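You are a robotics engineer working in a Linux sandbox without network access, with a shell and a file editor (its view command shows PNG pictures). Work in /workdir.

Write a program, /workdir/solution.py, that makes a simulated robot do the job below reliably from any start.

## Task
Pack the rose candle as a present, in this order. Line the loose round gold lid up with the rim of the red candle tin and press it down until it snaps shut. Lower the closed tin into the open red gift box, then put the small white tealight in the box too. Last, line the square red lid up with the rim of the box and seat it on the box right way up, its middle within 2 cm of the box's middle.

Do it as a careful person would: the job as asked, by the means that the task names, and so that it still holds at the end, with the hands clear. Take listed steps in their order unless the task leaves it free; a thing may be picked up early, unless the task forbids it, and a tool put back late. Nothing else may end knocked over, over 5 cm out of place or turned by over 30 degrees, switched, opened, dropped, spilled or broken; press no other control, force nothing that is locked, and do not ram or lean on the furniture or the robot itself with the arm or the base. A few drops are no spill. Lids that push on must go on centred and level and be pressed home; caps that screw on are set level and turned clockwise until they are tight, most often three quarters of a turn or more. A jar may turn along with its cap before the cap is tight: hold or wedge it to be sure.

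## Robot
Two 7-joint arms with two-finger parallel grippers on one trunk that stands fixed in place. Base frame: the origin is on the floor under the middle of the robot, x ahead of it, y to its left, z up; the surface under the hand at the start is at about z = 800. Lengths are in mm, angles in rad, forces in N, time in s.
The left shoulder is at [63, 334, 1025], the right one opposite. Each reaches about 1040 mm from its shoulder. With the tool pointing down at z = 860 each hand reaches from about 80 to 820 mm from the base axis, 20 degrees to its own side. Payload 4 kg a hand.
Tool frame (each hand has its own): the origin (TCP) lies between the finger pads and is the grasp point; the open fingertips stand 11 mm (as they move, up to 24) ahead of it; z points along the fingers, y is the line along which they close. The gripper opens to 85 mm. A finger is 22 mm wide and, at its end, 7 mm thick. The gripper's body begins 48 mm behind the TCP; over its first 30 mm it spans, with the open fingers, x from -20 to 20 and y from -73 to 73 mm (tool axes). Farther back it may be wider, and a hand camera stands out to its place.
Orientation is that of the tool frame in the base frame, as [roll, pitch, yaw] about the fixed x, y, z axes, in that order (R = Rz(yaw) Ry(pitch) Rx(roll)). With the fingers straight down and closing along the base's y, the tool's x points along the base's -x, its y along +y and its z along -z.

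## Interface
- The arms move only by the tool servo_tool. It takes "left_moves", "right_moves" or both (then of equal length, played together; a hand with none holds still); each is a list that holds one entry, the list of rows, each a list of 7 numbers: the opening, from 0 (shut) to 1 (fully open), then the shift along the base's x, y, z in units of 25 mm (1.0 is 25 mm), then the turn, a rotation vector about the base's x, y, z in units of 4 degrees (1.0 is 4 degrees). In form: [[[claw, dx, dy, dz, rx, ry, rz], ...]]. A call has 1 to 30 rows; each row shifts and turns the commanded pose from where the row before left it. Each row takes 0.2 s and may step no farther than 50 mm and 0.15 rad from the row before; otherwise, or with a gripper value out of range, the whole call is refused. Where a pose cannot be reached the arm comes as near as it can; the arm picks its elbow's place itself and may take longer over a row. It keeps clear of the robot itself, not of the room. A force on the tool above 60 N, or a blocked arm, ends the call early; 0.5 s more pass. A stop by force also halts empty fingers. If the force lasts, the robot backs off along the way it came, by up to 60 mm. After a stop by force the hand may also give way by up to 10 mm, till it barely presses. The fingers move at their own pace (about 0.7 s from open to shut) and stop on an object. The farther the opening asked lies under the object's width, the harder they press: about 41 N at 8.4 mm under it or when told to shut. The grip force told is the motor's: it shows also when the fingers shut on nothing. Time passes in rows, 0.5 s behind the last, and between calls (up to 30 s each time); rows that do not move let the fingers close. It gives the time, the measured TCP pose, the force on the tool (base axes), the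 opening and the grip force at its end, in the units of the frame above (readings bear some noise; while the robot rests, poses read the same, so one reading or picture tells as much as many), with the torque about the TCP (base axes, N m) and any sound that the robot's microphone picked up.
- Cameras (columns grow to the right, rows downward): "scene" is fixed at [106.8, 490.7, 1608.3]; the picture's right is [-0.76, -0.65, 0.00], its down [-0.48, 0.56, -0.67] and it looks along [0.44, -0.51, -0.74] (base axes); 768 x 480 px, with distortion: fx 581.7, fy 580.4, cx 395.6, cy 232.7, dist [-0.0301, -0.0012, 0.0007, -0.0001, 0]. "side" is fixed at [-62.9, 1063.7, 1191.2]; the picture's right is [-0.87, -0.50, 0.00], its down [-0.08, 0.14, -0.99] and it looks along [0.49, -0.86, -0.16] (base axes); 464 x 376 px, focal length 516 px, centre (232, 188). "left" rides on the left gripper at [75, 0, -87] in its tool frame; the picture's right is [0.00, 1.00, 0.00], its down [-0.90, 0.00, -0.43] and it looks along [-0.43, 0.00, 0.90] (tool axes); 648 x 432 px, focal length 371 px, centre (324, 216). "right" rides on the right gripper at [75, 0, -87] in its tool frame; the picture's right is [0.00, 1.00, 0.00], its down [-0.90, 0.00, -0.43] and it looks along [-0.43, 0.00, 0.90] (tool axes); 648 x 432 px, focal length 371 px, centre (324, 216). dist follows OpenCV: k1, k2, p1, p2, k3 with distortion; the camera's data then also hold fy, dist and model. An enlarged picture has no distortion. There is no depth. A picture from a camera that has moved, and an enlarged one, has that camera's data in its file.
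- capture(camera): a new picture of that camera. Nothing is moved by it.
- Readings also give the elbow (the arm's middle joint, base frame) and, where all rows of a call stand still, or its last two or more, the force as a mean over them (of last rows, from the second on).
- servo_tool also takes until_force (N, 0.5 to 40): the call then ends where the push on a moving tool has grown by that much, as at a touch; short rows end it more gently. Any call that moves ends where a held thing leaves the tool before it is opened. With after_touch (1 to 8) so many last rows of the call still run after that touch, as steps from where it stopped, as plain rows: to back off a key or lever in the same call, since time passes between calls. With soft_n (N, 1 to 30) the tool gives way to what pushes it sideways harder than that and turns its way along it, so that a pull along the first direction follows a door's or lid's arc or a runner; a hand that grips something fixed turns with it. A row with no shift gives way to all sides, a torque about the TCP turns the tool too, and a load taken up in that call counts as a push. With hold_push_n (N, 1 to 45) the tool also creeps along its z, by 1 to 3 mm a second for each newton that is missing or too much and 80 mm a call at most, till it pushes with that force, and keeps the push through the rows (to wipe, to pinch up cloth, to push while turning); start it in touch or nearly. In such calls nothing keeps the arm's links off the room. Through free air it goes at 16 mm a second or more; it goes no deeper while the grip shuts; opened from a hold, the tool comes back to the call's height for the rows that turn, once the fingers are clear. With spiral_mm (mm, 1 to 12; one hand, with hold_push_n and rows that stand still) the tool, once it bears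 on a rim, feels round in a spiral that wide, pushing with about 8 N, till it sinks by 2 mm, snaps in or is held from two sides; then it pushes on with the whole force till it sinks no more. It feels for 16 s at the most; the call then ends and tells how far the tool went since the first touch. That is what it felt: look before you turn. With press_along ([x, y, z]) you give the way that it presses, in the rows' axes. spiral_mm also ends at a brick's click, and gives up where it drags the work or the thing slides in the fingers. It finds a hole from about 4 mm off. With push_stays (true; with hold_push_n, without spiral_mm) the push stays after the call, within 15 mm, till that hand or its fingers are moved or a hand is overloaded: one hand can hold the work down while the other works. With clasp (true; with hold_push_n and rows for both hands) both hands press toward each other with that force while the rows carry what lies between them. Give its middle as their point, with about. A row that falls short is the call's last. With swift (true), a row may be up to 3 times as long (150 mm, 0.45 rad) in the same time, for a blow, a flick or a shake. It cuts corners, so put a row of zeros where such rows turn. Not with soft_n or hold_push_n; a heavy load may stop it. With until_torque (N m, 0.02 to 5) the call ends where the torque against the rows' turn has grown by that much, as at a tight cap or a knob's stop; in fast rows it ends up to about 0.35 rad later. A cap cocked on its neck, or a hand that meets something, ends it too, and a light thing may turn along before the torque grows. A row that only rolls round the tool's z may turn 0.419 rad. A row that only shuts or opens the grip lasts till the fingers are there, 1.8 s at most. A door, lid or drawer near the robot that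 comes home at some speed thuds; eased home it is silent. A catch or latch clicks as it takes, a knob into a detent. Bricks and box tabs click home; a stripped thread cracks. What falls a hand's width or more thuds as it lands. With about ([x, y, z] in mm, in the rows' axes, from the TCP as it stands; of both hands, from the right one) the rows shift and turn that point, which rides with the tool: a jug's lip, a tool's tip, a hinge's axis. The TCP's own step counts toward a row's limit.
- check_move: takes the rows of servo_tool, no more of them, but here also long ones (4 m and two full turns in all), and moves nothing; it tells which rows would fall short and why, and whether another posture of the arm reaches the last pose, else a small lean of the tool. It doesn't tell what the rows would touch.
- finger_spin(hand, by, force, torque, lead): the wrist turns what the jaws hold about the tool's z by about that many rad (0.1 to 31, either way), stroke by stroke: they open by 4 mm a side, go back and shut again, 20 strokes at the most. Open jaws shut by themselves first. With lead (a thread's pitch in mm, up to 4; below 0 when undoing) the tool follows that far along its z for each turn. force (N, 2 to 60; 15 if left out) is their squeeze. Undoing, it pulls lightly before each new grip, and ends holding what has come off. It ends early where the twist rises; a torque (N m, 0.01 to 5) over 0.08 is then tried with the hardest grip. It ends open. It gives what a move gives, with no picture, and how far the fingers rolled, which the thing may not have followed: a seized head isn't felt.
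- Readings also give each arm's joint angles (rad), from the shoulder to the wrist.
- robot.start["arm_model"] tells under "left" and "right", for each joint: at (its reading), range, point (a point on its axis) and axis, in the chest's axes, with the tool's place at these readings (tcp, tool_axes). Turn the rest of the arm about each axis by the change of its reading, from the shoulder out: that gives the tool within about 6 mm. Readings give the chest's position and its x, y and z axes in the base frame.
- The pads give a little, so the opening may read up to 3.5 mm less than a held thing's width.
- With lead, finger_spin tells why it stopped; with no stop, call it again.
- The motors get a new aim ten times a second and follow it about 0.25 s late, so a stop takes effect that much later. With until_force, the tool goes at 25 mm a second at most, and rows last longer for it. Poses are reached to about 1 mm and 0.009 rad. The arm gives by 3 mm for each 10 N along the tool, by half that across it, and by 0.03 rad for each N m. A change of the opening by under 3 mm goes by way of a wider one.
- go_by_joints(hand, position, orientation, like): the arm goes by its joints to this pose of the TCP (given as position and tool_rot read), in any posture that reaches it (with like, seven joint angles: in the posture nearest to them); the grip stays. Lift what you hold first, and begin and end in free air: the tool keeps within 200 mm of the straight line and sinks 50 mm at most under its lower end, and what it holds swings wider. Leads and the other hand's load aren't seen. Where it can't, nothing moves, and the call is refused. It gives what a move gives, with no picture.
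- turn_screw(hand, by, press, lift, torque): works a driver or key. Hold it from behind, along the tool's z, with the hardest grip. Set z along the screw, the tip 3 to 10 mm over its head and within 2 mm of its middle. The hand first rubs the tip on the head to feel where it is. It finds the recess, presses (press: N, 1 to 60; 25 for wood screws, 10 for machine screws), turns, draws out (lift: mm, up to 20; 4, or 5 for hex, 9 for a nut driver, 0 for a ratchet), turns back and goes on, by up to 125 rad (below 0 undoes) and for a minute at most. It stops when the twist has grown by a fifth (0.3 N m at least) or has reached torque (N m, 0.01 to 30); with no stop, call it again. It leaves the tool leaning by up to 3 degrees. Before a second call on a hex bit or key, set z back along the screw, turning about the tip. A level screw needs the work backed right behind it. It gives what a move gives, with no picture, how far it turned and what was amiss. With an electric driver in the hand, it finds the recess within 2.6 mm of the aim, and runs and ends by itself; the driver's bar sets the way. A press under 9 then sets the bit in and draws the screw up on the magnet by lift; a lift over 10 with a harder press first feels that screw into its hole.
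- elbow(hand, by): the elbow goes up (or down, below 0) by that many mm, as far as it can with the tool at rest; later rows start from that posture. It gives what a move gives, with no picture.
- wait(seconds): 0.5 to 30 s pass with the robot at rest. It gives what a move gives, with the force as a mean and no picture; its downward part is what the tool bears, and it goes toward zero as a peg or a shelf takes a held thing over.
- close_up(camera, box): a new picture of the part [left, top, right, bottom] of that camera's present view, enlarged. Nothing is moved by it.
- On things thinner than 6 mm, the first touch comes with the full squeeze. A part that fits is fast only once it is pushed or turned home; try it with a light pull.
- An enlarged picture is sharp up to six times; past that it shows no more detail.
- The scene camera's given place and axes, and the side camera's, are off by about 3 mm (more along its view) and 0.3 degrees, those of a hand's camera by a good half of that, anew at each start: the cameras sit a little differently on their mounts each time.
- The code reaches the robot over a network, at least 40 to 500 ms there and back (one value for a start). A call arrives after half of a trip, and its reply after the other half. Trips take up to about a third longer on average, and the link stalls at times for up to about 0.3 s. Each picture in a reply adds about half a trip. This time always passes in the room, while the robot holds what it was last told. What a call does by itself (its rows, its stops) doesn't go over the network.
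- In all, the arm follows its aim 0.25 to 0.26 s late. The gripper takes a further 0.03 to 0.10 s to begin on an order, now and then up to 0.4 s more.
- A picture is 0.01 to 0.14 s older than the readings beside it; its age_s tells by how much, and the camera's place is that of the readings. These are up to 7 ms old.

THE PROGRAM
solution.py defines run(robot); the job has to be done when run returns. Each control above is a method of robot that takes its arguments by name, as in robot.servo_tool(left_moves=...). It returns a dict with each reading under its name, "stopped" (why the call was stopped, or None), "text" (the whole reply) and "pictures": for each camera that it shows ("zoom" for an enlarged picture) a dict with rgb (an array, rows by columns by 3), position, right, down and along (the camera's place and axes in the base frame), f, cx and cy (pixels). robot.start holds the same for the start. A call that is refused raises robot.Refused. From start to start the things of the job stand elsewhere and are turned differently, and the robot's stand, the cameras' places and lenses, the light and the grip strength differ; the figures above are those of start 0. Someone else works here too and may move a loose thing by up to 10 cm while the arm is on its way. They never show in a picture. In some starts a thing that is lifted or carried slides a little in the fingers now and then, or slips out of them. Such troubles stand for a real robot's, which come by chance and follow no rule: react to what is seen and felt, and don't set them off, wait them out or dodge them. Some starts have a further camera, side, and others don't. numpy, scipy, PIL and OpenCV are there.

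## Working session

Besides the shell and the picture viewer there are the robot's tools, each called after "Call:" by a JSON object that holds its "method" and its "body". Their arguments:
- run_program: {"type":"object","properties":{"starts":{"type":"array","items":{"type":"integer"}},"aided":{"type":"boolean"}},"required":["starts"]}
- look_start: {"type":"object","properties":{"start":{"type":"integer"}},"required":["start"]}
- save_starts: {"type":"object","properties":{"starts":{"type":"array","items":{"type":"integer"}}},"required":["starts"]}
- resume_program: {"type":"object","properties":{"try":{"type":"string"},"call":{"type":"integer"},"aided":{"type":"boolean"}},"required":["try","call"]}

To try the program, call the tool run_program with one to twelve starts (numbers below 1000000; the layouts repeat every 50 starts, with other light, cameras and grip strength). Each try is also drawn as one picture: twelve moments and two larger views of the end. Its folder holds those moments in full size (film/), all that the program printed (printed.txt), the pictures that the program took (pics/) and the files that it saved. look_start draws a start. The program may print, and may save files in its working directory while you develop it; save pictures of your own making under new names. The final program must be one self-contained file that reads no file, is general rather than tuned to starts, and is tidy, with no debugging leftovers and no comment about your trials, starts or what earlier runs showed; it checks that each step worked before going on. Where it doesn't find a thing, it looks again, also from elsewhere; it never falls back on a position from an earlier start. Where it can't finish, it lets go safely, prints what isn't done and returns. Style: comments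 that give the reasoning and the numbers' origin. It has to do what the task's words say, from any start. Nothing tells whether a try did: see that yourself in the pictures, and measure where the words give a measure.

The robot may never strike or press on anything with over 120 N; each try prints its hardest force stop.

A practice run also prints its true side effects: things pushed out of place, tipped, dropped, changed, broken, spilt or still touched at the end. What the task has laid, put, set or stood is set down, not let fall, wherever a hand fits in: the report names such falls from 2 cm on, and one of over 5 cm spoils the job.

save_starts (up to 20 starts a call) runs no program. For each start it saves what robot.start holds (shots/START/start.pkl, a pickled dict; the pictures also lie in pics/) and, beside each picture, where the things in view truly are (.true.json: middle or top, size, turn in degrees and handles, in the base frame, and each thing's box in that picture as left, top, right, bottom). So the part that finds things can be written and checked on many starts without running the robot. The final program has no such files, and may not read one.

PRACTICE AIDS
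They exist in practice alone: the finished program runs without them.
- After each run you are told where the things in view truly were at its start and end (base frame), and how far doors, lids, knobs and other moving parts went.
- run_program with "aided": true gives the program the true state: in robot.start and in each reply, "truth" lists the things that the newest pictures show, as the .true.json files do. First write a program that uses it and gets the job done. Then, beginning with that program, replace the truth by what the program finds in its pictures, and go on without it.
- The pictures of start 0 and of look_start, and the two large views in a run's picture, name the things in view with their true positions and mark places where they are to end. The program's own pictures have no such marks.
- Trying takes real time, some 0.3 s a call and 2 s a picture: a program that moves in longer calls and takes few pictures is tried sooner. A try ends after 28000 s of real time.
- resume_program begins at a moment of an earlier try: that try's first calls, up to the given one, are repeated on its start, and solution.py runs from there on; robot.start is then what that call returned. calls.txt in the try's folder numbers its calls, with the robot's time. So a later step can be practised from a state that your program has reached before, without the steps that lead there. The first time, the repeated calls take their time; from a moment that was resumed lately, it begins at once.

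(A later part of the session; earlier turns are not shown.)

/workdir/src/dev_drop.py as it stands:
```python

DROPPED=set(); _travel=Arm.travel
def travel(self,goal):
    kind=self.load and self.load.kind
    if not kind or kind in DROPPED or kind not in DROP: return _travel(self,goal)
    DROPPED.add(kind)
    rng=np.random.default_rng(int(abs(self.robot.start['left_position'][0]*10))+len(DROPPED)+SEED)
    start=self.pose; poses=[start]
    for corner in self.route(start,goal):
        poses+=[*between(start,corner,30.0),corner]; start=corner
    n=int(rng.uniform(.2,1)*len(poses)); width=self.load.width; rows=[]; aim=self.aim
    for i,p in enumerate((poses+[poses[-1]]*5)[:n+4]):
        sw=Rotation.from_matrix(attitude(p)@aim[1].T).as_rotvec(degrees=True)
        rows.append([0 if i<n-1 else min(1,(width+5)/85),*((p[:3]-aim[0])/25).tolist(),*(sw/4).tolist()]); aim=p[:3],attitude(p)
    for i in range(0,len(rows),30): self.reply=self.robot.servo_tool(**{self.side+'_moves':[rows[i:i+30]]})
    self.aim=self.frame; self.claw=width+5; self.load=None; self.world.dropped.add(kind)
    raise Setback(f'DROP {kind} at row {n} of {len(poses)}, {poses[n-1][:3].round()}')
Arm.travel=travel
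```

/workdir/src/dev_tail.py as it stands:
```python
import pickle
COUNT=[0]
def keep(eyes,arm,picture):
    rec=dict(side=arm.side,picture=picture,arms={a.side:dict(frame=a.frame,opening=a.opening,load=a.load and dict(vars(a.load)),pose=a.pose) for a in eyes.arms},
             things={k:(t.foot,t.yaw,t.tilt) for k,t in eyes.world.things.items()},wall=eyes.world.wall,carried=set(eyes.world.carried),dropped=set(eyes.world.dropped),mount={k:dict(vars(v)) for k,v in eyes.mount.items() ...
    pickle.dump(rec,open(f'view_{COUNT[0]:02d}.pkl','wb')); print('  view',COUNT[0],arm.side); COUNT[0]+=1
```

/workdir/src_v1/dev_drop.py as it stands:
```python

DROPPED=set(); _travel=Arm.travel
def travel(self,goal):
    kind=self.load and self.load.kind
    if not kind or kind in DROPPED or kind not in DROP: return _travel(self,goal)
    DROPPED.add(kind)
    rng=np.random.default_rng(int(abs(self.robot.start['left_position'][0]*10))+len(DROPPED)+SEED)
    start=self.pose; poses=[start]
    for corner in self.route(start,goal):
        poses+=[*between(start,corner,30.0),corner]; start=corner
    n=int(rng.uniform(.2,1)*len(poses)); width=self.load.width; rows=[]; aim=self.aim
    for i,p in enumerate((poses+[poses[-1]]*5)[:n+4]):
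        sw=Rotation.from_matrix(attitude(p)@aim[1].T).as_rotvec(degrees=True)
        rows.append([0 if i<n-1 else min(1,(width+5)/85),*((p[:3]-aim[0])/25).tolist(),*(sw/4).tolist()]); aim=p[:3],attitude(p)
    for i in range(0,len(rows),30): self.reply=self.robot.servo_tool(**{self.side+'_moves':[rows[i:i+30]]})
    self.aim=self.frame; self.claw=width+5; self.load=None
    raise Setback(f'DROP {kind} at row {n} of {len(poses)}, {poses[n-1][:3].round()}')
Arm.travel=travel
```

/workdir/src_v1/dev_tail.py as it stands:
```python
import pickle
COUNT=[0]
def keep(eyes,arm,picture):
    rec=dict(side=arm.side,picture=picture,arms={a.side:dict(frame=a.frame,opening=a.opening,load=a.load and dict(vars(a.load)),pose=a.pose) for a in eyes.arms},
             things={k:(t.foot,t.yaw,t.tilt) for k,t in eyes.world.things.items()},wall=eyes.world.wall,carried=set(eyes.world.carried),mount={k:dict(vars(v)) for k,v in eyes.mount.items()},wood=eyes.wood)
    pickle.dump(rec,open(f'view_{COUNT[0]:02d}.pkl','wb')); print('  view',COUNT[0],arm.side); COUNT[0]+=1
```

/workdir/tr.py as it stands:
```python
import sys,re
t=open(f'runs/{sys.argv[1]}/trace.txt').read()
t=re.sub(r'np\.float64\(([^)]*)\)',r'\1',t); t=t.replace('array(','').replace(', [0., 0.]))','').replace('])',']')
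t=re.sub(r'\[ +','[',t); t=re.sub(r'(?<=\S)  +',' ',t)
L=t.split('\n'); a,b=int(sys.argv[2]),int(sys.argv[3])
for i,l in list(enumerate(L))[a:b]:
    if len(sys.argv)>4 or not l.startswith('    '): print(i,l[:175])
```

Call:
{"method": "run_program", "body": {"starts": [50,51,52,53,54]}}

```text
start 50: the program ran to its end; ended at 1169 s after 327 calls; force stops 0; side effects: none; picture: runs/022_start50/film.png
truly, at the start (base frame, mm): rose tin candle middle [622.0, 230.0, 823.0], turned 35.0 degrees; gift box middle [649.0, 79.0, 848.0], turned -79.0 degrees; tealight middle [417.0, 158.0, 808.0], turned -175.0 degrees; box lid middle [502.0, -234.0, 826.0], turned -173.0 degrees; vanilla tin candle middle [510.0, 230.0, 823.0], turned -90.0 degrees; jar candle middle [678.0, 310.0, 1405.0], turned -90.0 degrees; tin lid middle [440.0, 330.0, 805.0], turned -90.0 degrees
truly, at the end (base frame, mm): rose tin candle middle [668.0, 95.0, 827.0], turned -13.0 degrees; gift box middle [655.0, 76.0, 848.0], turned -79.0 degrees; tealight middle [538.0, 79.0, 819.0], turned -134.0 degrees; box lid middle [655.0, 76.0, 897.0], turned 10.0 degrees; taper candle middle [469.0, 590.0, 809.0], turned 5.0 degrees; tin lid middle [550.0, 430.0, 844.0], turned -90.0 degrees; taper candle middle [529.0, 590.0, 809.0], turned 5.0 degrees; sage tin candle middle [550.0, 430.0, 823.0], turned -90.0 degrees
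truly, parts that move: top sideboard drawer slides from 0 (shut) to 308 (open) mm: 0 at the start, 0 to 0 on the way, 0 at the end; middle sideboard drawer slides from 0 (shut) to 308 (open) mm: 0 at the start, 0 to 0 on the way, 0 at the end; right sideboard door turns from 0 (shut) to 108 (open) degrees: 0 at the start, 0 to 0 on the way, 0 at the end
Setback: DROP gold lid at row 7 of 9, [544. 285. 911.].
MISSED RIM
Setback: DROP closed tin at row 5 of 15, [628. 190. 963.].
Setback: DROP tealight at row 9 of 16, [541.  72. 937.].
LOOK AGAIN ['tealight'] [666.19309407  46.0040551  803.        ]
LOOK AGAIN ['tealight'] [740.         65.7898916 800.       ]
LOOK AGAIN ['tealight'] [647.86106463  78.10586856 800.        ]
Setback: the tealight does not stay in one place.
Setback: DROP box lid at row 21 of 32, [551. -37. 993.].
LOOK AGAIN ['tealight'] [580.52899518 109.91437254 889.98607848]
LOOK AGAIN ['tealight'] [620.          40.12244103 800.        ]
LOOK AGAIN ['tealight'] [648.8251854   78.21093135 800.        ]
LOOK AGAIN ['tealight'] [534.22585485 677.30430773 800.        ]
LOOK AGAIN ['tealight'] [740.          60.16364674 800.        ]
The present is packed.

start 51: the program ran to its end; ended at 1957 s after 791 calls; force stops 0; side effects: none; picture: runs/022_start51/film.png
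truly, at the start (base frame, mm): rose tin candle middle [775.0, 295.0, 823.0], turned 127.0 degrees; gift box middle [525.0, -40.0, 848.0], turned 4.0 degrees; tealight middle [458.0, 90.0, 808.0], turned 91.0 degrees; box lid middle [690.0, -306.0, 826.0], turned 156.0 degrees; tin lid middle [490.0, 230.0, 805.0], turned -90.0 degrees; vanilla tin candle middle [560.0, 130.0, 823.0], turned -90.0 degrees; tin lid middle [600.0, 330.0, 844.0], turned -90.0 degrees; sage tin candle middle [600.0, 330.0, 823.0], turned -90.0 degrees; glass storage jar middle [728.0, 30.0, 1442.0], turned -90.0 degrees
truly, at the end (base frame, mm): rose tin candle middle [775.0, 295.0, 823.0], turned 127.0 degrees; gift box middle [525.0, -40.0, 848.0], turned 4.0 degrees; tealight middle [458.0, 90.0, 808.0], turned 91.0 degrees; box lid middle [690.0, -306.0, 826.0], turned 156.0 degrees; taper candle middle [519.0, 490.0, 809.0], turned 5.0 degrees; taper candle middle [579.0, 490.0, 809.0], turned 5.0 degrees
truly, parts that move: top sideboard drawer slides from 0 (shut) to 308 (open) mm: 0 at the start, 0 to 0 on the way, 0 at the end; middle sideboard drawer slides from 0 (shut) to 308 (open) mm: 0 at the start, 0 to 0 on the way, 0 at the end
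Setback: DROP gold lid at row 8 of 14, [610. 299. 931.].
Setback: the fingers met something on the way down to the gold lid.
Setback: the fingers met something on the way down to the gold lid.
Setback: no grip brings the gold lid to its place.
Setback: the fingers met something on the way down to the gold lid.
Setback: no grip brings the gold lid to its place.
Setback: row 1 steps farther than a row can; nothing moved.
Setback: no grip brings the gold lid to its place.
Setback: no grip brings the gold lid to its place.
Not done: close tin, put tin in box, put tealight in box, put lid on box

start 52: the program ran to its end; ended at 1184 s after 292 calls; force stops 0; side effects: tin candle was dropped, not set down; picture: runs/022_start52/film.png
truly, at the start (base frame, mm): rose tin candle middle [653.0, 137.0, 823.0], turned -78.0 degrees; gift box middle [618.0, -130.0, 848.0], turned 72.0 degrees; tealight middle [616.0, 26.0, 808.0], turned -35.0 degrees; box lid middle [492.0, -304.0, 826.0], turned -1.0 degrees; taper candle middle [469.0, 490.0, 809.0], turned 5.0 degrees; taper candle middle [529.0, 490.0, 809.0], turned 5.0 degrees; pillar candle middle [678.0, 570.0, 1419.0], turned -90.0 degrees; tin lid middle [550.0, 330.0, 844.0], turned -90.0 degrees
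truly, at the end (base frame, mm): rose tin candle middle [671.0, -37.0, 834.0], turned -99.0 degrees; gift box middle [616.0, -123.0, 848.0], turned 67.0 degrees; tealight middle [598.0, 28.0, 808.0], turned -12.0 degrees; box lid middle [492.0, -304.0, 826.0], turned -1.0 degrees; taper candle middle [469.0, 490.0, 809.0], turned 5.0 degrees; taper candle middle [529.0, 490.0, 809.0], turned 5.0 degrees; tin lid middle [550.0, 330.0, 844.0], turned -90.0 degrees; sage tin candle middle [550.0, 330.0, 823.0], turned -90.0 degrees
truly, parts that move: top sideboard drawer slides from 0 (shut) to 308 (open) mm: 0 at the start, 0 to 0 on the way, 0 at the end; middle sideboard drawer slides from 0 (shut) to 308 (open) mm: 0 at the start, 0 to 0 on the way, 0 at the end
Setback: DROP gold lid at row 6 of 9, [525. 201. 892.].
MISSED RIM
Setback: DROP closed tin at row 9 of 18, [635. -11. 970.].
LOOK AGAIN ['closed tin'] [ 450.11754    -319.95084504  817.50188696]
LOOK AGAIN ['closed tin'] [ 580.         -163.59052411  800.        ]
LOOK AGAIN ['closed tin'] [ 618.68970702 -130.84086522  800.        ]
LOOK AGAIN ['closed tin'] [ 453.26352146 -337.05734697  839.39554047]
Setback: the closed tin is not where it was.
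LOOK AGAIN ['closed tin'] [ 450.53208283 -320.34214516  819.60575144]
LOOK AGAIN ['closed tin'] [ 580.        -163.6724028  800.       ]
LOOK AGAIN ['closed tin'] [ 618.66860552 -130.85283108  800.        ]
Setback: the fingers met something on the way down to the closed tin.
Setback: the closed tin is not where it was.
Setback: the fingers met something on the way down to the closed tin.
Setback: the closed tin is not where it was.
LOOK AGAIN ['closed tin'] [ 451.69531353 -320.06098475  816.36604532]
Setback: the closed tin is not where it was.
Not done: put tin in box, put tealight in box, put lid on box

start 53: the program ran to its end; ended at 1388 s after 363 calls; force stops 0; side effects: none; picture: runs/022_start53/film.png
truly, at the start (base frame, mm): rose tin candle middle [640.0, 158.0, 823.0], turned 48.0 degrees; gift box middle [596.0, -103.0, 848.0], turned 32.0 degrees; tealight middle [497.0, 52.0, 808.0], turned -4.0 degrees; box lid middle [626.0, -323.0, 826.0], turned -91.0 degrees; vanilla tin candle middle [510.0, 130.0, 823.0], turned -90.0 degrees; tin lid middle [440.0, 230.0, 805.0], turned -90.0 degrees; tin lid middle [550.0, 330.0, 844.0], turned -90.0 degrees; jar candle middle [678.0, 210.0, 1405.0], turned -90.0 degrees; sage tin candle middle [550.0, 330.0, 823.0], turned -90.0 degrees; glass storage jar middle [678.0, 30.0, 1442.0], turned -90.0 degrees; pillar candle middle [678.0, 390.0, 1419.0], turned -90.0 degrees
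truly, at the end (base frame, mm): rose tin candle middle [443.0, -24.0, 833.0], turned 130.0 degrees; gift box middle [596.0, -103.0, 848.0], turned 32.0 degrees; tealight middle [570.0, 3.0, 808.0], turned 13.0 degrees; box lid middle [626.0, -323.0, 826.0], turned -91.0 degrees; taper candle middle [469.0, 490.0, 809.0], turned 5.0 degrees; taper candle middle [529.0, 490.0, 809.0], turned 5.0 degrees; tin lid middle [550.0, 330.0, 844.0], turned -90.0 degrees; sage tin candle middle [550.0, 330.0, 823.0], turned -90.0 degrees
truly, parts that move: top sideboard drawer slides from 0 (shut) to 308 (open) mm: 0 at the start, 0 to 0 on the way, 0 at the end; middle sideboard drawer slides from 0 (shut) to 308 (open) mm: 0 at the start, 0 to 0 on the way, 0 at the end
Setback: DROP gold lid at row 3 of 8, [486. 228. 866.].
MISSED RIM
Setback: DROP closed tin at row 17 of 24, [558. -38. 987.].
Setback: the closed tin is not where it was.
Setback: the closed tin does not stay in one place.
Setback: the closed tin is not where it was.
Setback: the closed tin does not stay in one place.
Setback: the left hand fell short of its aim.
Setback: the closed tin does not stay in one place.
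Setback: the left hand fell short of its aim.
Setback: the closed tin does not stay in one place.
Not done: put tin in box, put tealight in box, put lid on box

start 54: the program ran to its end; ended at 728 s after 282 calls; force stops 0; side effects: none; picture: runs/022_start54/film.png
truly, at the start (base frame, mm): rose tin candle middle [661.0, 105.0, 823.0], turned -144.0 degrees; gift box middle [468.0, -43.0, 848.0], turned -137.0 degrees; tealight middle [608.0, 202.0, 808.0], turned 12.0 degrees; box lid middle [540.0, -233.0, 826.0], turned -1.0 degrees; vanilla tin candle middle [510.0, 180.0, 823.0], turned -90.0 degrees; tin lid middle [440.0, 280.0, 805.0], turned -90.0 degrees; tin lid middle [550.0, 380.0, 844.0], turned -90.0 degrees; sage tin candle middle [550.0, 380.0, 823.0], turned -90.0 degrees; glass storage jar middle [678.0, 80.0, 1442.0], turned -90.0 degrees
truly, at the end (base frame, mm): rose tin candle middle [474.0, -45.0, 827.0], turned -126.0 degrees; gift box middle [474.0, -43.0, 848.0], turned -138.0 degrees; tealight middle [475.0, -44.0, 862.0], turned 6.0 degrees; box lid middle [474.0, -44.0, 897.0], turned 42.0 degrees; taper candle middle [469.0, 540.0, 809.0], turned 5.0 degrees; taper candle middle [529.0, 540.0, 809.0], turned 5.0 degrees; tin lid middle [550.0, 380.0, 844.0], turned -90.0 degrees; sage tin candle middle [550.0, 380.0, 823.0], turned -90.0 degrees
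truly, parts that move: top sideboard drawer slides from 0 (shut) to 308 (open) mm: 0 at the start, 0 to 0 on the way, 0 at the end; right sideboard door turns from 0 (shut) to 108 (open) degrees: 0 at the start, 0 to 0 on the way, 0 at the end
Setback: DROP gold lid at row 6 of 11, [501. 233. 905.].
Setback: DROP closed tin at row 9 of 18, [537.  32. 974.].
Setback: the closed tin slipped out of the fingers.
Setback: DROP tealight at row 7 of 16, [575.  96. 925.].
Setback: DROP box lid at row 4 of 19, [ 513. -230.  943.].
The present is packed.
```

```bash
cd /workdir; for s in 52 53; do n=$(grep -n "MISSED" runs/022_start$s/trace.txt | head -1| cut -d: -f1); python3 tr.py 022_start$s $((n-44)) $((n+20)) v | cut -c1-150; echo; done
```

```text
74 STEP close_tin
75   plan gold lid left 0.16 [521. 199. 817. 257. 0.] [521. 199. 817. 257. 0.]
76     l t133 [291.6 521.4 1118.7 74.8 -0.2] err[1.6 1.4 -1.3] F[-0.1, -0.6, -1.3] op85.2 q [-0.6 -0. 0.1 1.7 0. 1.5 2.5] 
77     l t140 [518.8 204.2 869.1 257.1 0.1] err[-3. 1.3 -1.9] F[-0.4, -0.7, 0.6] op85.2 q [0.3 0.6 0.1 1.7 -0. 0.9 -1.6] 
78   view 12 left
79   locate gold lid ([521.1, 202.1, 800. ], 0.0 merit 0.86 old ('0.86', [0.5 , 0.46, 1. ]) moved 1.1 
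80     l t142 [519.1 203.7 869. 257.1 0.1] err[-2.7 0.8 -2. ] F[-0.2, 0.0, -0.4] op85.2 q [0.3 0.6 0.1 1.7 -0. 0.9 -1.6] 
81     l t143 [518.5 197. 839.2 257.1 0.1] err[-1.7 -1.2 -2.3] F[0.4, 1.2, -0.3] op85.2 q [0.3 0.6 0.1 1.7 -0.1 0.8 -1.6] 
82   view 13 left
83   locate gold lid ([521.3, 201.5, 800. ], 0.0 merit 0.96 old ('0.96', [0.6 , 0.47, 1. ]) moved 0.6 
84     l t144 [518.4 196.1 849.9 257.1 0.1] err[-1.8 -2.1 -2.6] F[-0.1, 0.5, 0.7] op85.2 q [0.3 0.6 0.1 1.7 -0.1 0.8 -1.6] 
85     l t147 [518.4 196. 849.6 257.1 0.1] err[-1.8 -2.2 -2.9] F[0.8, -0.2, 0.2] op0.0 q [0.3 0.6 0.1 1.7 -0.1 0.8 -1.6] 
86     l t148 [518.3 201.5 846.9 257.1 0.1] err[-3. -0. -3.3] F[0.5, -0.1, -0.8] op0.0 q [0.3 0.6 0.1 1.7 -0.1 0.8 -1.6] 
87     l t149 [522.3 202.2 851. 257.1 0.1] err[-2. 0.7 -2.5] F[0.0, 0.1, -1.0] op0.0 q [0.3 0.6 0.1 1.7 -0.1 0.8 -1.6] 
88     l t151 [522.1 201.3 834.9 257.1 0.1] err[0.8 -0.2 14.7] F[-0.3, 0.7, 0.6] op0.0 q [0.3 0.6 0.1 1.7 -0.1 0.8 -1.6] {'until_force': 3.0} stopped 
89   press: proud -0.3
90     l t152 [522.6 201.3 865.3 257. 0.1] err[0.5 0. 0.4] F[0.0, -0.1, -0.5] op0.0 q [0.3 0.6 0.1 1.7 -0.1 0.9 -1.6] 
91   plan gold lid left 0.16 [522. 203. 819. 257. -10.] [656. 139. 858. 210. -10.]
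92     l t155 [522.6 201.4 864.9 257.1 0.1] err[0.5 0.1 0. ] F[0.0, 0.4, 0.7] op85.0 q [0.3 0.6 0.1 1.7 -0.1 0.9 -1.6] 
93     l t157 [520.2 190.4 870.1 257.2 -9.9] err[1.2 -0.9 0. ] F[-0.6, 0.2, -0.5] op85.0 q [0.5 0.6 0.2 1.6 0.1 0.9 -1.8] 
94   view 14 left
95   locate gold lid ([521.4, 202.4, 800. ], 0.0 merit 0.95 old ('0.95', [0.53, 0.49, 1. ]) moved 0.9 
96     l t159 [520.2 190.4 870.3 257.2 -9.9] err[1.2 -0.9 0.2] F[-0.4, 0.3, -0.3] op85.0 q [0.5 0.6 0.2 1.6 0.1 0.9 -1.8] 
97     l t160 [523. 205.8 843.5 257.1 -10. ] err[1.2 1.5 0.3] F[-0.3, 0.0, 0.4] op85.0 q [0.5 0.6 0.2 1.7 0.1 0.9 -1.7] 
98   view 15 left
99   locate gold lid ([521.4, 201.6, 800. ], 0.0 merit 0.81 old ('0.81', [0.46, 0.46, 1. ]) moved 0.7 
100   locate white tin ([510.1, 129.7, 800. ], 0.0 merit 0.32 old ('0.32', [0.16, 0.37, 0.63]) moved 1.7 NOT SURE
101     l t162 [523.2 204.6 843.5 257.1 -10. ] err[1.3 1. 0.3] F[0.0, 0.3, -0.9] op85.0 q [0.5 0.6 0.2 1.7 0.1 0.9 -1.7] 
102     l t163 [521.6 203. 842.6 257.1 -10. ] err[1.1 0.4 -0.2] F[0.2, -0.6, -0.6] op85.0 q [0.5 0.6 0.2 1.7 0.1 0.9 -1.7] 
103     l t165 [520.6 203.5 817.9 257.1 -10. ] err[-1.3 -0.1 -0.8] F[0.3, 0.7, -0.3] op85.0 q [0.5 0.7 0.2 1.7 0.1 0.8 -1.8] {'until_force': 4.0} 
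104     l t166 [522.8 203.1 819.2 257.1 -10.2] err[-0.3 -0.6 -0.4] F[-0.3, 0.6, 0.0] op85.0 q [0.5 0.7 0.2 1.7 0.1 0.8 -1.8] 
105     l t168 [522.6 202.7 818.4 257.2 -10.3] err[0.7 -0.9 -0.3] F[0.3, -0.3, 0.0] op69.8 q [0.5 0.7 0.2 1.7 0.1 0.8 -1.8] 
106     l t169 [521.6 203.5 845.2 257.1 -10.2] err[-0.3 -0.1 1.5] F[-0.3, -0.3, -0.3] op69.8 q [0.5 0.6 0.2 1.7 0.1 0.8 -1.8] 
107     l t173 [585.1 149.8 923.3 210.2 -10. ] err[-0.1 0.3 0.5] F[-0.8, 0.5, 0.1] op69.8 q [0.4 0.6 -0. 1.4 0.2 1. -1. ] 
108   view 16 left
109   in hand gold lid foot change [0. -0.2 0.3] lean -1.3 twist -0.0 tilt [-0.8 1. ] sharp 0.50 suits 0.53
110   locate tin ([653.4, 137.4, 800. ], 0.0 merit 1.07 old ('1.07', [0.68, 0.5 , 1.05]) moved 1.2 
111     l t175 [653.4 137.4 880.7 210.2 -10. ] err[-1.3 -0.4 -2. ] F[0.5, -0.7, -0.5] op69.8 q [0.4 0.8 -0. 1.2 0.2 1. -1. ] 
112     l t177 [646.3 133.1 872.5 210. -20.6] err[-0.3 -0.1 -1.6] F[-1.2, 0.7, -0.8] op69.8 q [0.5 0.7 0.1 1.4 0.3 0.8 -1.2] 
113     l t178 [647.3 132.9 876.5 210. -20.1] err[0.4 -0.4 0.8] F[0.0, 0.4, 0.1] op69.8 q [0.5 0.7 0.1 1.4 0.3 0.8 -1.2] 
114     l t180 [646.7 133.1 863.7 210. -20. ] err[0.1 -0.1 2.1] F[0.3, -0.2, -0.2] op69.8 q [0.5 0.8 0.1 1.4 0.3 0.8 -1.2] {'until_force': 1.5} 
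115   hook: met False low side under rim 6.3 of 5.5
116     l t181 [646.4 133.1 881.7 210.1 -20. ] err[-0.2 -0.1 1.7] F[-1.2, -0.2, -0.4] op69.8 q [0.5 0.7 0.1 1.4 0.3 0.9 -1.2] 
117 MISSED RIM
118     l t183 [582.5 149. 924. 209.9 -9.7] err[-1.5 -0.3 1.2] F[-0.6, -0.3, -0.2] op69.8 q [0.4 0.6 -0. 1.4 0.2 1. -1. ] 
119   view 17 left
120   in hand gold lid foot change [-0. 0. 0.] lean -1.4 twist 0.0 tilt [-1. 1.4] sharp 0.49 suits 0.55
121   locate tin ([652.8, 137.4, 800. ], 0.0 merit 1.07 old ('1.07', [0.68, 0.5 , 1.05]) moved 0.6 
122     l t185 [651.8 137. 884.3 209.9 -9.6] err[-2.2 -0.9 1.6] F[-0.2, -0.1, 0.2] op69.8 q [0.4 0.8 -0. 1.2 0.2 1.1 -1. ] 
123     l t186 [645. 131.6 876.9 209.8 -20.2] err[-0.9 -1.6 2.8] F[0.5, -0.6, 0.7] op69.8 q [0.5 0.7 0.1 1.4 0.3 0.8 -1.2] 
124     l t187 [646.2 134.3 874.3 209.7 -20.2] err[-0.7 -0.5 2.9] F[-0.2, -0.5, 0.1] op69.8 q [0.5 0.7 0.1 1.4 0.3 0.8 -1.2] 
125     l t189 [646.6 134.9 863.2 209.8 -20.2] err[0.7 1.7 1.5] F[-0.2, 0.5, 0.0] op69.8 q [0.5 0.8 0.1 1.4 0.3 0.8 -1.2] {'until_force': 1.5} stopped
126   hook: met True low side under rim 6.9 of 5.5
127     l t191 [655.1 137.8 864.6 210.4 -20.3] err[1.2 -1.3 0.5] F[0.1, -0.7, 1.1] op69.8 q [0.5 0.8 0.1 1.4 0.3 0.8 -1.2] 
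128     l t193 [660.6 142.5 859.8 210.2 -11.4] err[1.6 0.4 1.1] F[0.8, 0.5, 0.3] op69.8 q [0.4 0.8 -0. 1.2 0.2 1. -1. ] {'until_force': 6.0} 
129     l t193 [660.4 142.2 859.9 210.2 -11.4] err[1.4 0.1 1.2] F[0.0, -0.4, -0.1] op69.8 q [0.4 0.8 -0. 1.2 0.2 1. -1. ] 
130     l t194 [660.9 141.7 858.2 210.2 -11.4] err[1.9 -0.4 6.2] F[0.3, 0.8, 1.2] op69.8 q [0.4 0.8 -0. 1.2 0.2 1. -1. ] {'until_force': 4.0} stopped 
131   hook: sunk 6.6 moved [7.2 4.1 -6.6]
132     l t196 [659.7 141.4 858.3 210.2 -11.4] err[-1.2 -0.3 0.1] F[0.1, -0.1, -1.1] op84.9 q [0.4 0.8 -0. 1.2 0.2 1. -1. ] 
133     l t198 [659.1 140.8 898.1 210.2 -11.4] err[-1.8 -0.9 -0.1] F[0.4, 0.4, 0.3] op84.9 q [0.4 0.8 -0. 1.2 0.2 1.1 -1. ] 
134   view 18 left
135   locate closed tin ([659.7, 141.4, 800. ], -149.8 merit 0.48 old ('0.48', [0.3 , 0.37, 1.1 ]) moved 0.4 
136     l t200 [659. 140.9 897.6 210.2 -11.4] err[-1.9 -0.8 -0.6] F[-0.2, 0.3, -0.4] op84.9 q [0.4 0.8 -0. 1.2 0.2 1.1 -1. ] 
137     l t202 [659. 140.9 897.6 210.2 -11.4] err[-1.9 -0.8 -0.6] F[-0.7, -0.2, 0.3] op0.1 q [0.4 0.8 -0. 1.2 0.2 1.1 -1. ] 

72   locate tealight ([495.8, 51.8, 800. ], 0.0 merit 1.26 old ('1.26', [0.94, 0.51, 3. ]) moved 0.4 
73 STEP close_tin
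74   plan gold lid left 0.16 [471. 226. 819. 157. 10.] [471. 226. 819. 157. 10.]
75     l t110 [288.3 521.1 1119.1 74.9 0.2] err[-1.7 1.1 -0.9] F[1.0, 0.1, -0.5] op85.1 q [-0.7 -0. -0. 1.7 0. 1.5 2.5] 
76     l t114 [482. 221.6 869.4 157. 10. ] err[-0.1 0.2 -0.7] F[-0.1, 0.6, -0.7] op85.1 q [0.3 0.6 -0. 1.6 0. 1.1 0.1] 
77   view 12 left
78   locate gold lid ([473.5, 225.7, 800. ], 0.0 merit 1.18 old ('1.18', [0.82, 0.5 , 1. ]) moved 1.0 
79     l t116 [481.9 221.8 869.7 156.9 10. ] err[-0.2 0.4 -0.4] F[-0.4, -0.3, -0.2] op85.1 q [0.3 0.6 -0. 1.6 0. 1.1 0.1] 
80     l t117 [471.4 226.1 842.5 156.9 10. ] err[-0.3 -0.4 -0.7] F[-0.3, 0.2, 0.3] op85.1 q [0.3 0.6 -0. 1.7 0. 1. 0.1] 
81   view 13 left
82   locate gold lid ([473.5, 225.7, 800. ], 0.0 merit 1.17 old ('1.17', [0.84, 0.48, 1. ]) moved 0.0 
83     l t118 [472.2 226.5 852.3 156.9 9.9] err[0.5 0. -0.1] F[-0.6, 1.2, -1.1] op85.1 q [0.2 0.6 -0. 1.7 0. 1. 0.1] 
84     l t121 [472.5 226.3 852.5 156.9 9.9] err[0.8 -0.2 0.1] F[-0.5, 0.3, -0.1] op0.1 q [0.2 0.6 -0. 1.7 0. 1. 0.1] 
85     l t122 [467.5 229.4 852. 156.9 9.9] err[0.1 1.1 0.2] F[-0.4, -0.2, 0.0] op0.1 q [0.2 0.6 -0. 1.7 0. 1. 0.1] 
86     l t123 [467.6 228.1 852.3 156.9 9.9] err[0.4 0.9 0.8] F[-0.7, -0.9, 0.0] op0.1 q [0.2 0.6 -0. 1.7 0. 1. 0.1] 
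87     l t125 [467.5 228.1 836.3 156.9 9.9] err[0.1 -0.2 14.5] F[-0.8, 0.2, 0.3] op0.1 q [0.2 0.6 -0. 1.7 0. 1. 0.1] {'until_force': 3.0} stopped in r
88   press: proud -0.4
89     l t126 [467.4 227.2 865.5 157. 9.9] err[-0.1 -0.9 -0.8] F[1.1, 0.6, 0.2] op0.1 q [0.2 0.6 -0. 1.7 0. 1. 0.1] 
90   plan gold lid left 0.19 [474. 228. 819. 257. -10.] [641. 159. 858. 230. -10.]
91     l t129 [467.3 227.3 865. 157. 10. ] err[-0.2 -0.8 -1.3] F[-0.4, 0.1, -0.2] op85.1 q [0.2 0.6 -0. 1.7 0. 1. 0.1] 
92     l t134 [473.3 214.5 869.5 256.9 -10. ] err[2.2 -1.1 -0.6] F[0.3, 0.3, 1.0] op85.1 q [0.8 0.5 0.5 1.8 -0.1 0.8 -1.5] 
93   view 14 left
94   locate gold lid ([473.8, 226. , 800. ], 0.0 merit 0.84 old ('0.84', [0.42, 0.51, 1. ]) moved 0.4 
95     l t136 [473.3 214.6 869.5 256.8 -10. ] err[2.2 -1. -0.6] F[0.2, -0.3, -0.6] op85.1 q [0.8 0.5 0.5 1.8 -0.1 0.8 -1.5] 
96     l t137 [477.1 227.2 842. 256.9 -10. ] err[2.9 -0.8 -1.2] F[0.0, -0.4, 0.7] op85.1 q [0.7 0.6 0.5 1.9 -0.2 0.8 -1.5] 
97   view 15 left
98   locate gold lid ([473.7, 225.8, 800. ], 0.0 merit 0.79 old ('0.79', [0.43, 0.46, 1. ]) moved 0.3 
99     l t141 [475.8 227. 842.4 256.8 -10. ] err[1.7 -0.7 -0.8] F[-0.5, -0.6, 0.3] op85.1 q [0.7 0.6 0.5 1.9 -0.2 0.7 -1.5] 
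100     l t142 [474.5 227.3 843.2 256.8 -10. ] err[2.1 -1.1 -0.7] F[-1.0, -0.4, -0.9] op85.1 q [0.7 0.6 0.5 1.9 -0.2 0.7 -1.5] 
101     l t144 [473.2 227.7 818.9 256.9 -10. ] err[-0.9 -0. 0.2] F[0.3, -0.1, -0.8] op85.1 q [0.7 0.6 0.5 1.9 -0.2 0.7 -1.5] {'until_force': 4.0} 
102     l t145 [474.8 227.3 818.3 256.8 -9.8] err[-0.2 -0.4 -0.3] F[-0.4, -0.2, -0.1] op85.1 q [0.7 0.6 0.5 1.9 -0.2 0.7 -1.5] 
103     l t147 [474.7 227.3 818.4 256.8 -9.9] err[0.6 -0.4 -0.3] F[-0.2, -1.1, 0.8] op69.8 q [0.7 0.6 0.5 1.9 -0.2 0.7 -1.5] 
104     l t148 [474.2 227.8 843.7 256.8 -9.8] err[0.1 0.1 -0. ] F[0.8, -0.2, -0.2] op69.8 q [0.7 0.6 0.5 1.9 -0.2 0.8 -1.5] 
105     l t151 [571.2 145.4 922.8 230. -9.8] err[0.6 0.4 0. ] F[-1.3, 0.1, 0.1] op69.8 q [0.7 0.6 0.4 1.4 -0.1 1.1 -1.2] 
106   view 16 left
107   in hand gold lid foot change [-0.2 -0. 0.4] lean -1.1 twist -0.0 tilt [-1.2 0.6] sharp 0.49 suits 0.46
108   locate tin ([640. , 157.9, 800. ], 0.0 merit 1.09 old ('1.09', [0.71, 0.51, 1.04]) moved 0.3 
109     l t153 [643. 160.2 882.5 230.1 -9.8] err[1.8 0.9 -0.3] F[-0.1, 0.2, -0.1] op69.8 q [0.5 0.8 0.4 1.2 -0.1 1.1 -1.1] 
110     l t154 [636.8 152.2 873.9 230.4 -19.8] err[1.5 0.1 -0.4] F[0.8, -0.1, 0.2] op69.8 q [0.7 0.8 0.5 1.3 -0. 1. -1.3] 
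111     l t155 [634.7 151.8 874.5 229.9 -20.2] err[0.9 -0.3 -0.3] F[0.2, 0.8, -0.1] op69.8 q [0.7 0.8 0.5 1.3 -0. 1. -1.3] 
112     l t157 [634.8 151.7 862.7 229.9 -20.2] err[-0.5 -0.4 0.8] F[0.7, -1.2, 1.0] op69.8 q [0.7 0.8 0.5 1.3 -0. 0.9 -1.3] {'until_force': 1.5} 
113   hook: met False low side under rim 7.7 of 5.5
114     l t158 [634.5 150.5 882.6 229.9 -20.1] err[-0.8 -1.6 1.1] F[-0.3, 1.0, -0.5] op69.8 q [0.7 0.8 0.5 1.3 -0. 1. -1.3] 
115 MISSED RIM
116     l t159 [570.1 144.2 922.7 229.6 -10.1] err[-0.6 -1.1 -0.1] F[-0.5, -0.8, -0.2] op69.8 q [0.7 0.6 0.4 1.4 -0.1 1.1 -1.2] 
117   view 17 left
118   in hand gold lid foot change [-0. -0. 0.] lean -1.2 twist -0.0 tilt [-0.9 0.6] sharp 0.49 suits 0.53
119   locate tin ([639.6, 158. , 800. ], 0.0 merit 1.11 old ('1.11', [0.73, 0.52, 1.04]) moved 0.3 
120     l t161 [639.6 157.8 883.8 229.6 -10.1] err[-1.3 -1.6 1. ] F[-0.1, 0.5, -0.3] op69.8 q [0.6 0.8 0.4 1.2 -0.1 1.1 -1.1] 
121     l t163 [633.5 151.1 875.2 229.6 -20.4] err[-1.4 -1.1 0.8] F[0.1, -0.8, 0.4] op69.8 q [0.7 0.8 0.5 1.3 -0. 1. -1.3] 
122     l t164 [635.1 152.4 874.5 230.1 -19.9] err[-1.3 -0.9 1. ] F[0.1, 0.8, 0.5] op69.8 q [0.7 0.8 0.5 1.3 -0. 1. -1.3] 
123     l t165 [635.1 153. 862.3 230.1 -19.9] err[0.2 0.8 0.4] F[0.1, 0.0, -0.4] op69.8 q [0.7 0.8 0.5 1.3 -0. 0.9 -1.3] {'until_force': 1.5} stopped 
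124   hook: met True low side under rim 7.9 of 5.5
125     l t167 [639.5 159.1 863.5 230.1 -20.3] err[-1.1 -0.2 0.2] F[0.6, -1.1, 0.0] op69.8 q [0.7 0.8 0.5 1.3 -0. 0.9 -1.3] 
126     l t169 [644.4 163.6 858.2 230.1 -11.2] err[0. -0.3 0.4] F[-0.3, 0.2, 1.3] op69.8 q [0.6 0.8 0.4 1.2 -0.1 1. -1.1] {'until_force': 6.0} 
127     l t170 [644.1 163.3 858.3 230.1 -11.3] err[-0.3 -0.6 0.5] F[0.5, 0.4, 0.2] op69.8 q [0.6 0.8 0.4 1.2 -0.1 1. -1.1] 
128     l t171 [644.2 163.3 858.2 230.1 -11.2] err[-0.2 -0.6 5.3] F[0.3, 2.0, 2.7] op69.8 q [0.6 0.8 0.4 1.2 -0.1 1. -1.1] {'until_force': 4.0} stoppe
129   hook: sunk 6.7 moved [3.5 4.3 -6.7]
130     l t172 [644.4 163.2 857.3 230.1 -11.2] err[0.2 -0.1 -0.9] F[0.5, 0.0, 0.0] op84.8 q [0.6 0.8 0.4 1.2 -0.1 1. -1.1] 
131     l t174 [644.3 163.9 897.6 230.1 -11.2] err[0.1 0.6 -0.6] F[0.3, 0.2, -0.2] op84.8 q [0.6 0.8 0.4 1.2 -0.1 1.1 -1.1] 
132   view 18 left
133   locate closed tin ([643.8, 162.2, 800. ], -129.9 merit 0.55 old ('0.55', [0.36, 0.37, 1.11]) moved 0.6 
134     l t176 [644.4 163.9 897.2 230.1 -11.2] err[0.2 0.6 -1. ] F[0.1, 0.1, 0.0] op84.8 q [0.6 0.8 0.4 1.2 -0.1 1.1 -1.1] 
135     l t178 [644.4 163.9 897.2 230.1 -11.2] err[0.2 0.6 -1. ] F[-0.8, 0.1, 0.3] op0.1 q [0.6 0.8 0.4 1.2 -0.1 1.1 -1.1] 
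```

```bash
cd /workdir; ls; wc -l src/*.py src_v1/*.py; cat build.py
```

```text
base.py
build.py
cam.py
colplot.py
colstat.py
colstat2.py
colstat3.py
fake.py
looks.py
mont.py
pdata.py
pics
runs
rv.py
shots
solution.py
src
src_aided
src_v1
start0
stats.py
sub.py
t_close.py
t_cls.py
t_dbg.py
t_fall.py
t_finger.py
t_fit.py
t_plan.py
t_post.py
t_r2.py
t_r3.py
t_rank.py
t_rings.py
t_rings2.py
t_route.py
t_sep.py
t_sep2.py
t_show.py
t_survey.py
t_w.py
tr.py
truth.py
   306 src/a_geometry.py
   259 src/b_arm.py
    68 src/c_view.py
   236 src/d_eyes.py
   174 src/d_match.py
    63 src/d_truth.py
    18 src/dev_drop.py
     6 src/dev_tail.py
   581 src/e_job.py
   251 src_v1/a_geometry.py
   259 src_v1/b_arm.py
    68 src_v1/c_view.py
   208 src_v1/d_eyes.py
   160 src_v1/d_match.py
    63 src_v1/d_truth.py
    18 src_v1/dev_drop.py
     6 src_v1/dev_tail.py
   529 src_v1/e_job.py
  3273 total
"""build.py [final]: joins src/ into solution.py"""
import sys,re
final='final' in sys.argv
TRACE='''
import builtins
SHORT=[]
def print(*a):
    t=' '.join(str(x) for x in a)
    with open('trace.txt','a') as f: f.write(t+'\\n')
    if not t.startswith((' ','STEP')): builtins.print(t)
def trace(arm, options):
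    r=arm.reply; s=arm.side
    extra={k:v for k,v in r.items() if k not in('stopped','text','time','truth','pictures') and not k.startswith(('left_','right_','chest','left joints','right joints','stopped'))}
    print('    %s t%.0f %s err%s F%s op%.1f q %s %s %s %s'%(s[0],r['time'],arm.pose.round(1),(arm.frame[0]-arm.aim[0]).round(1),r[s+'_force'],arm.opening,np.round(r[s+'_joint angles'],1),options or '',(r['stopped'] or '').replace('the force on the tool changed by as much as was asked; the commanded pose now lies on the row\\'s line, as far along as the tool got','TOUCH'),extra or ''))
'''
out=''
for f in ['a_geometry','b_arm','c_view','d_match','d_eyes','e_job']:
    for line in open(f'src/{f}.py'):
        if line.startswith('from ') and '#DEV' in line: continue
        if final and '#DEV' in line: continue
        out+=line
if not final: out+='\nnp.set_printoptions(suppress=True,linewidth=200)\n'+TRACE+open('src/dev_tail.py').read()
if 'drop' in sys.argv: out+=open('src/dev_drop.py').read()+'SEED=%s; DROP=%r\n'%(sys.argv[2],sys.argv[3:] or ['gold lid','closed tin','tealight','box lid'])
open('solution.py','w').write(out)
```

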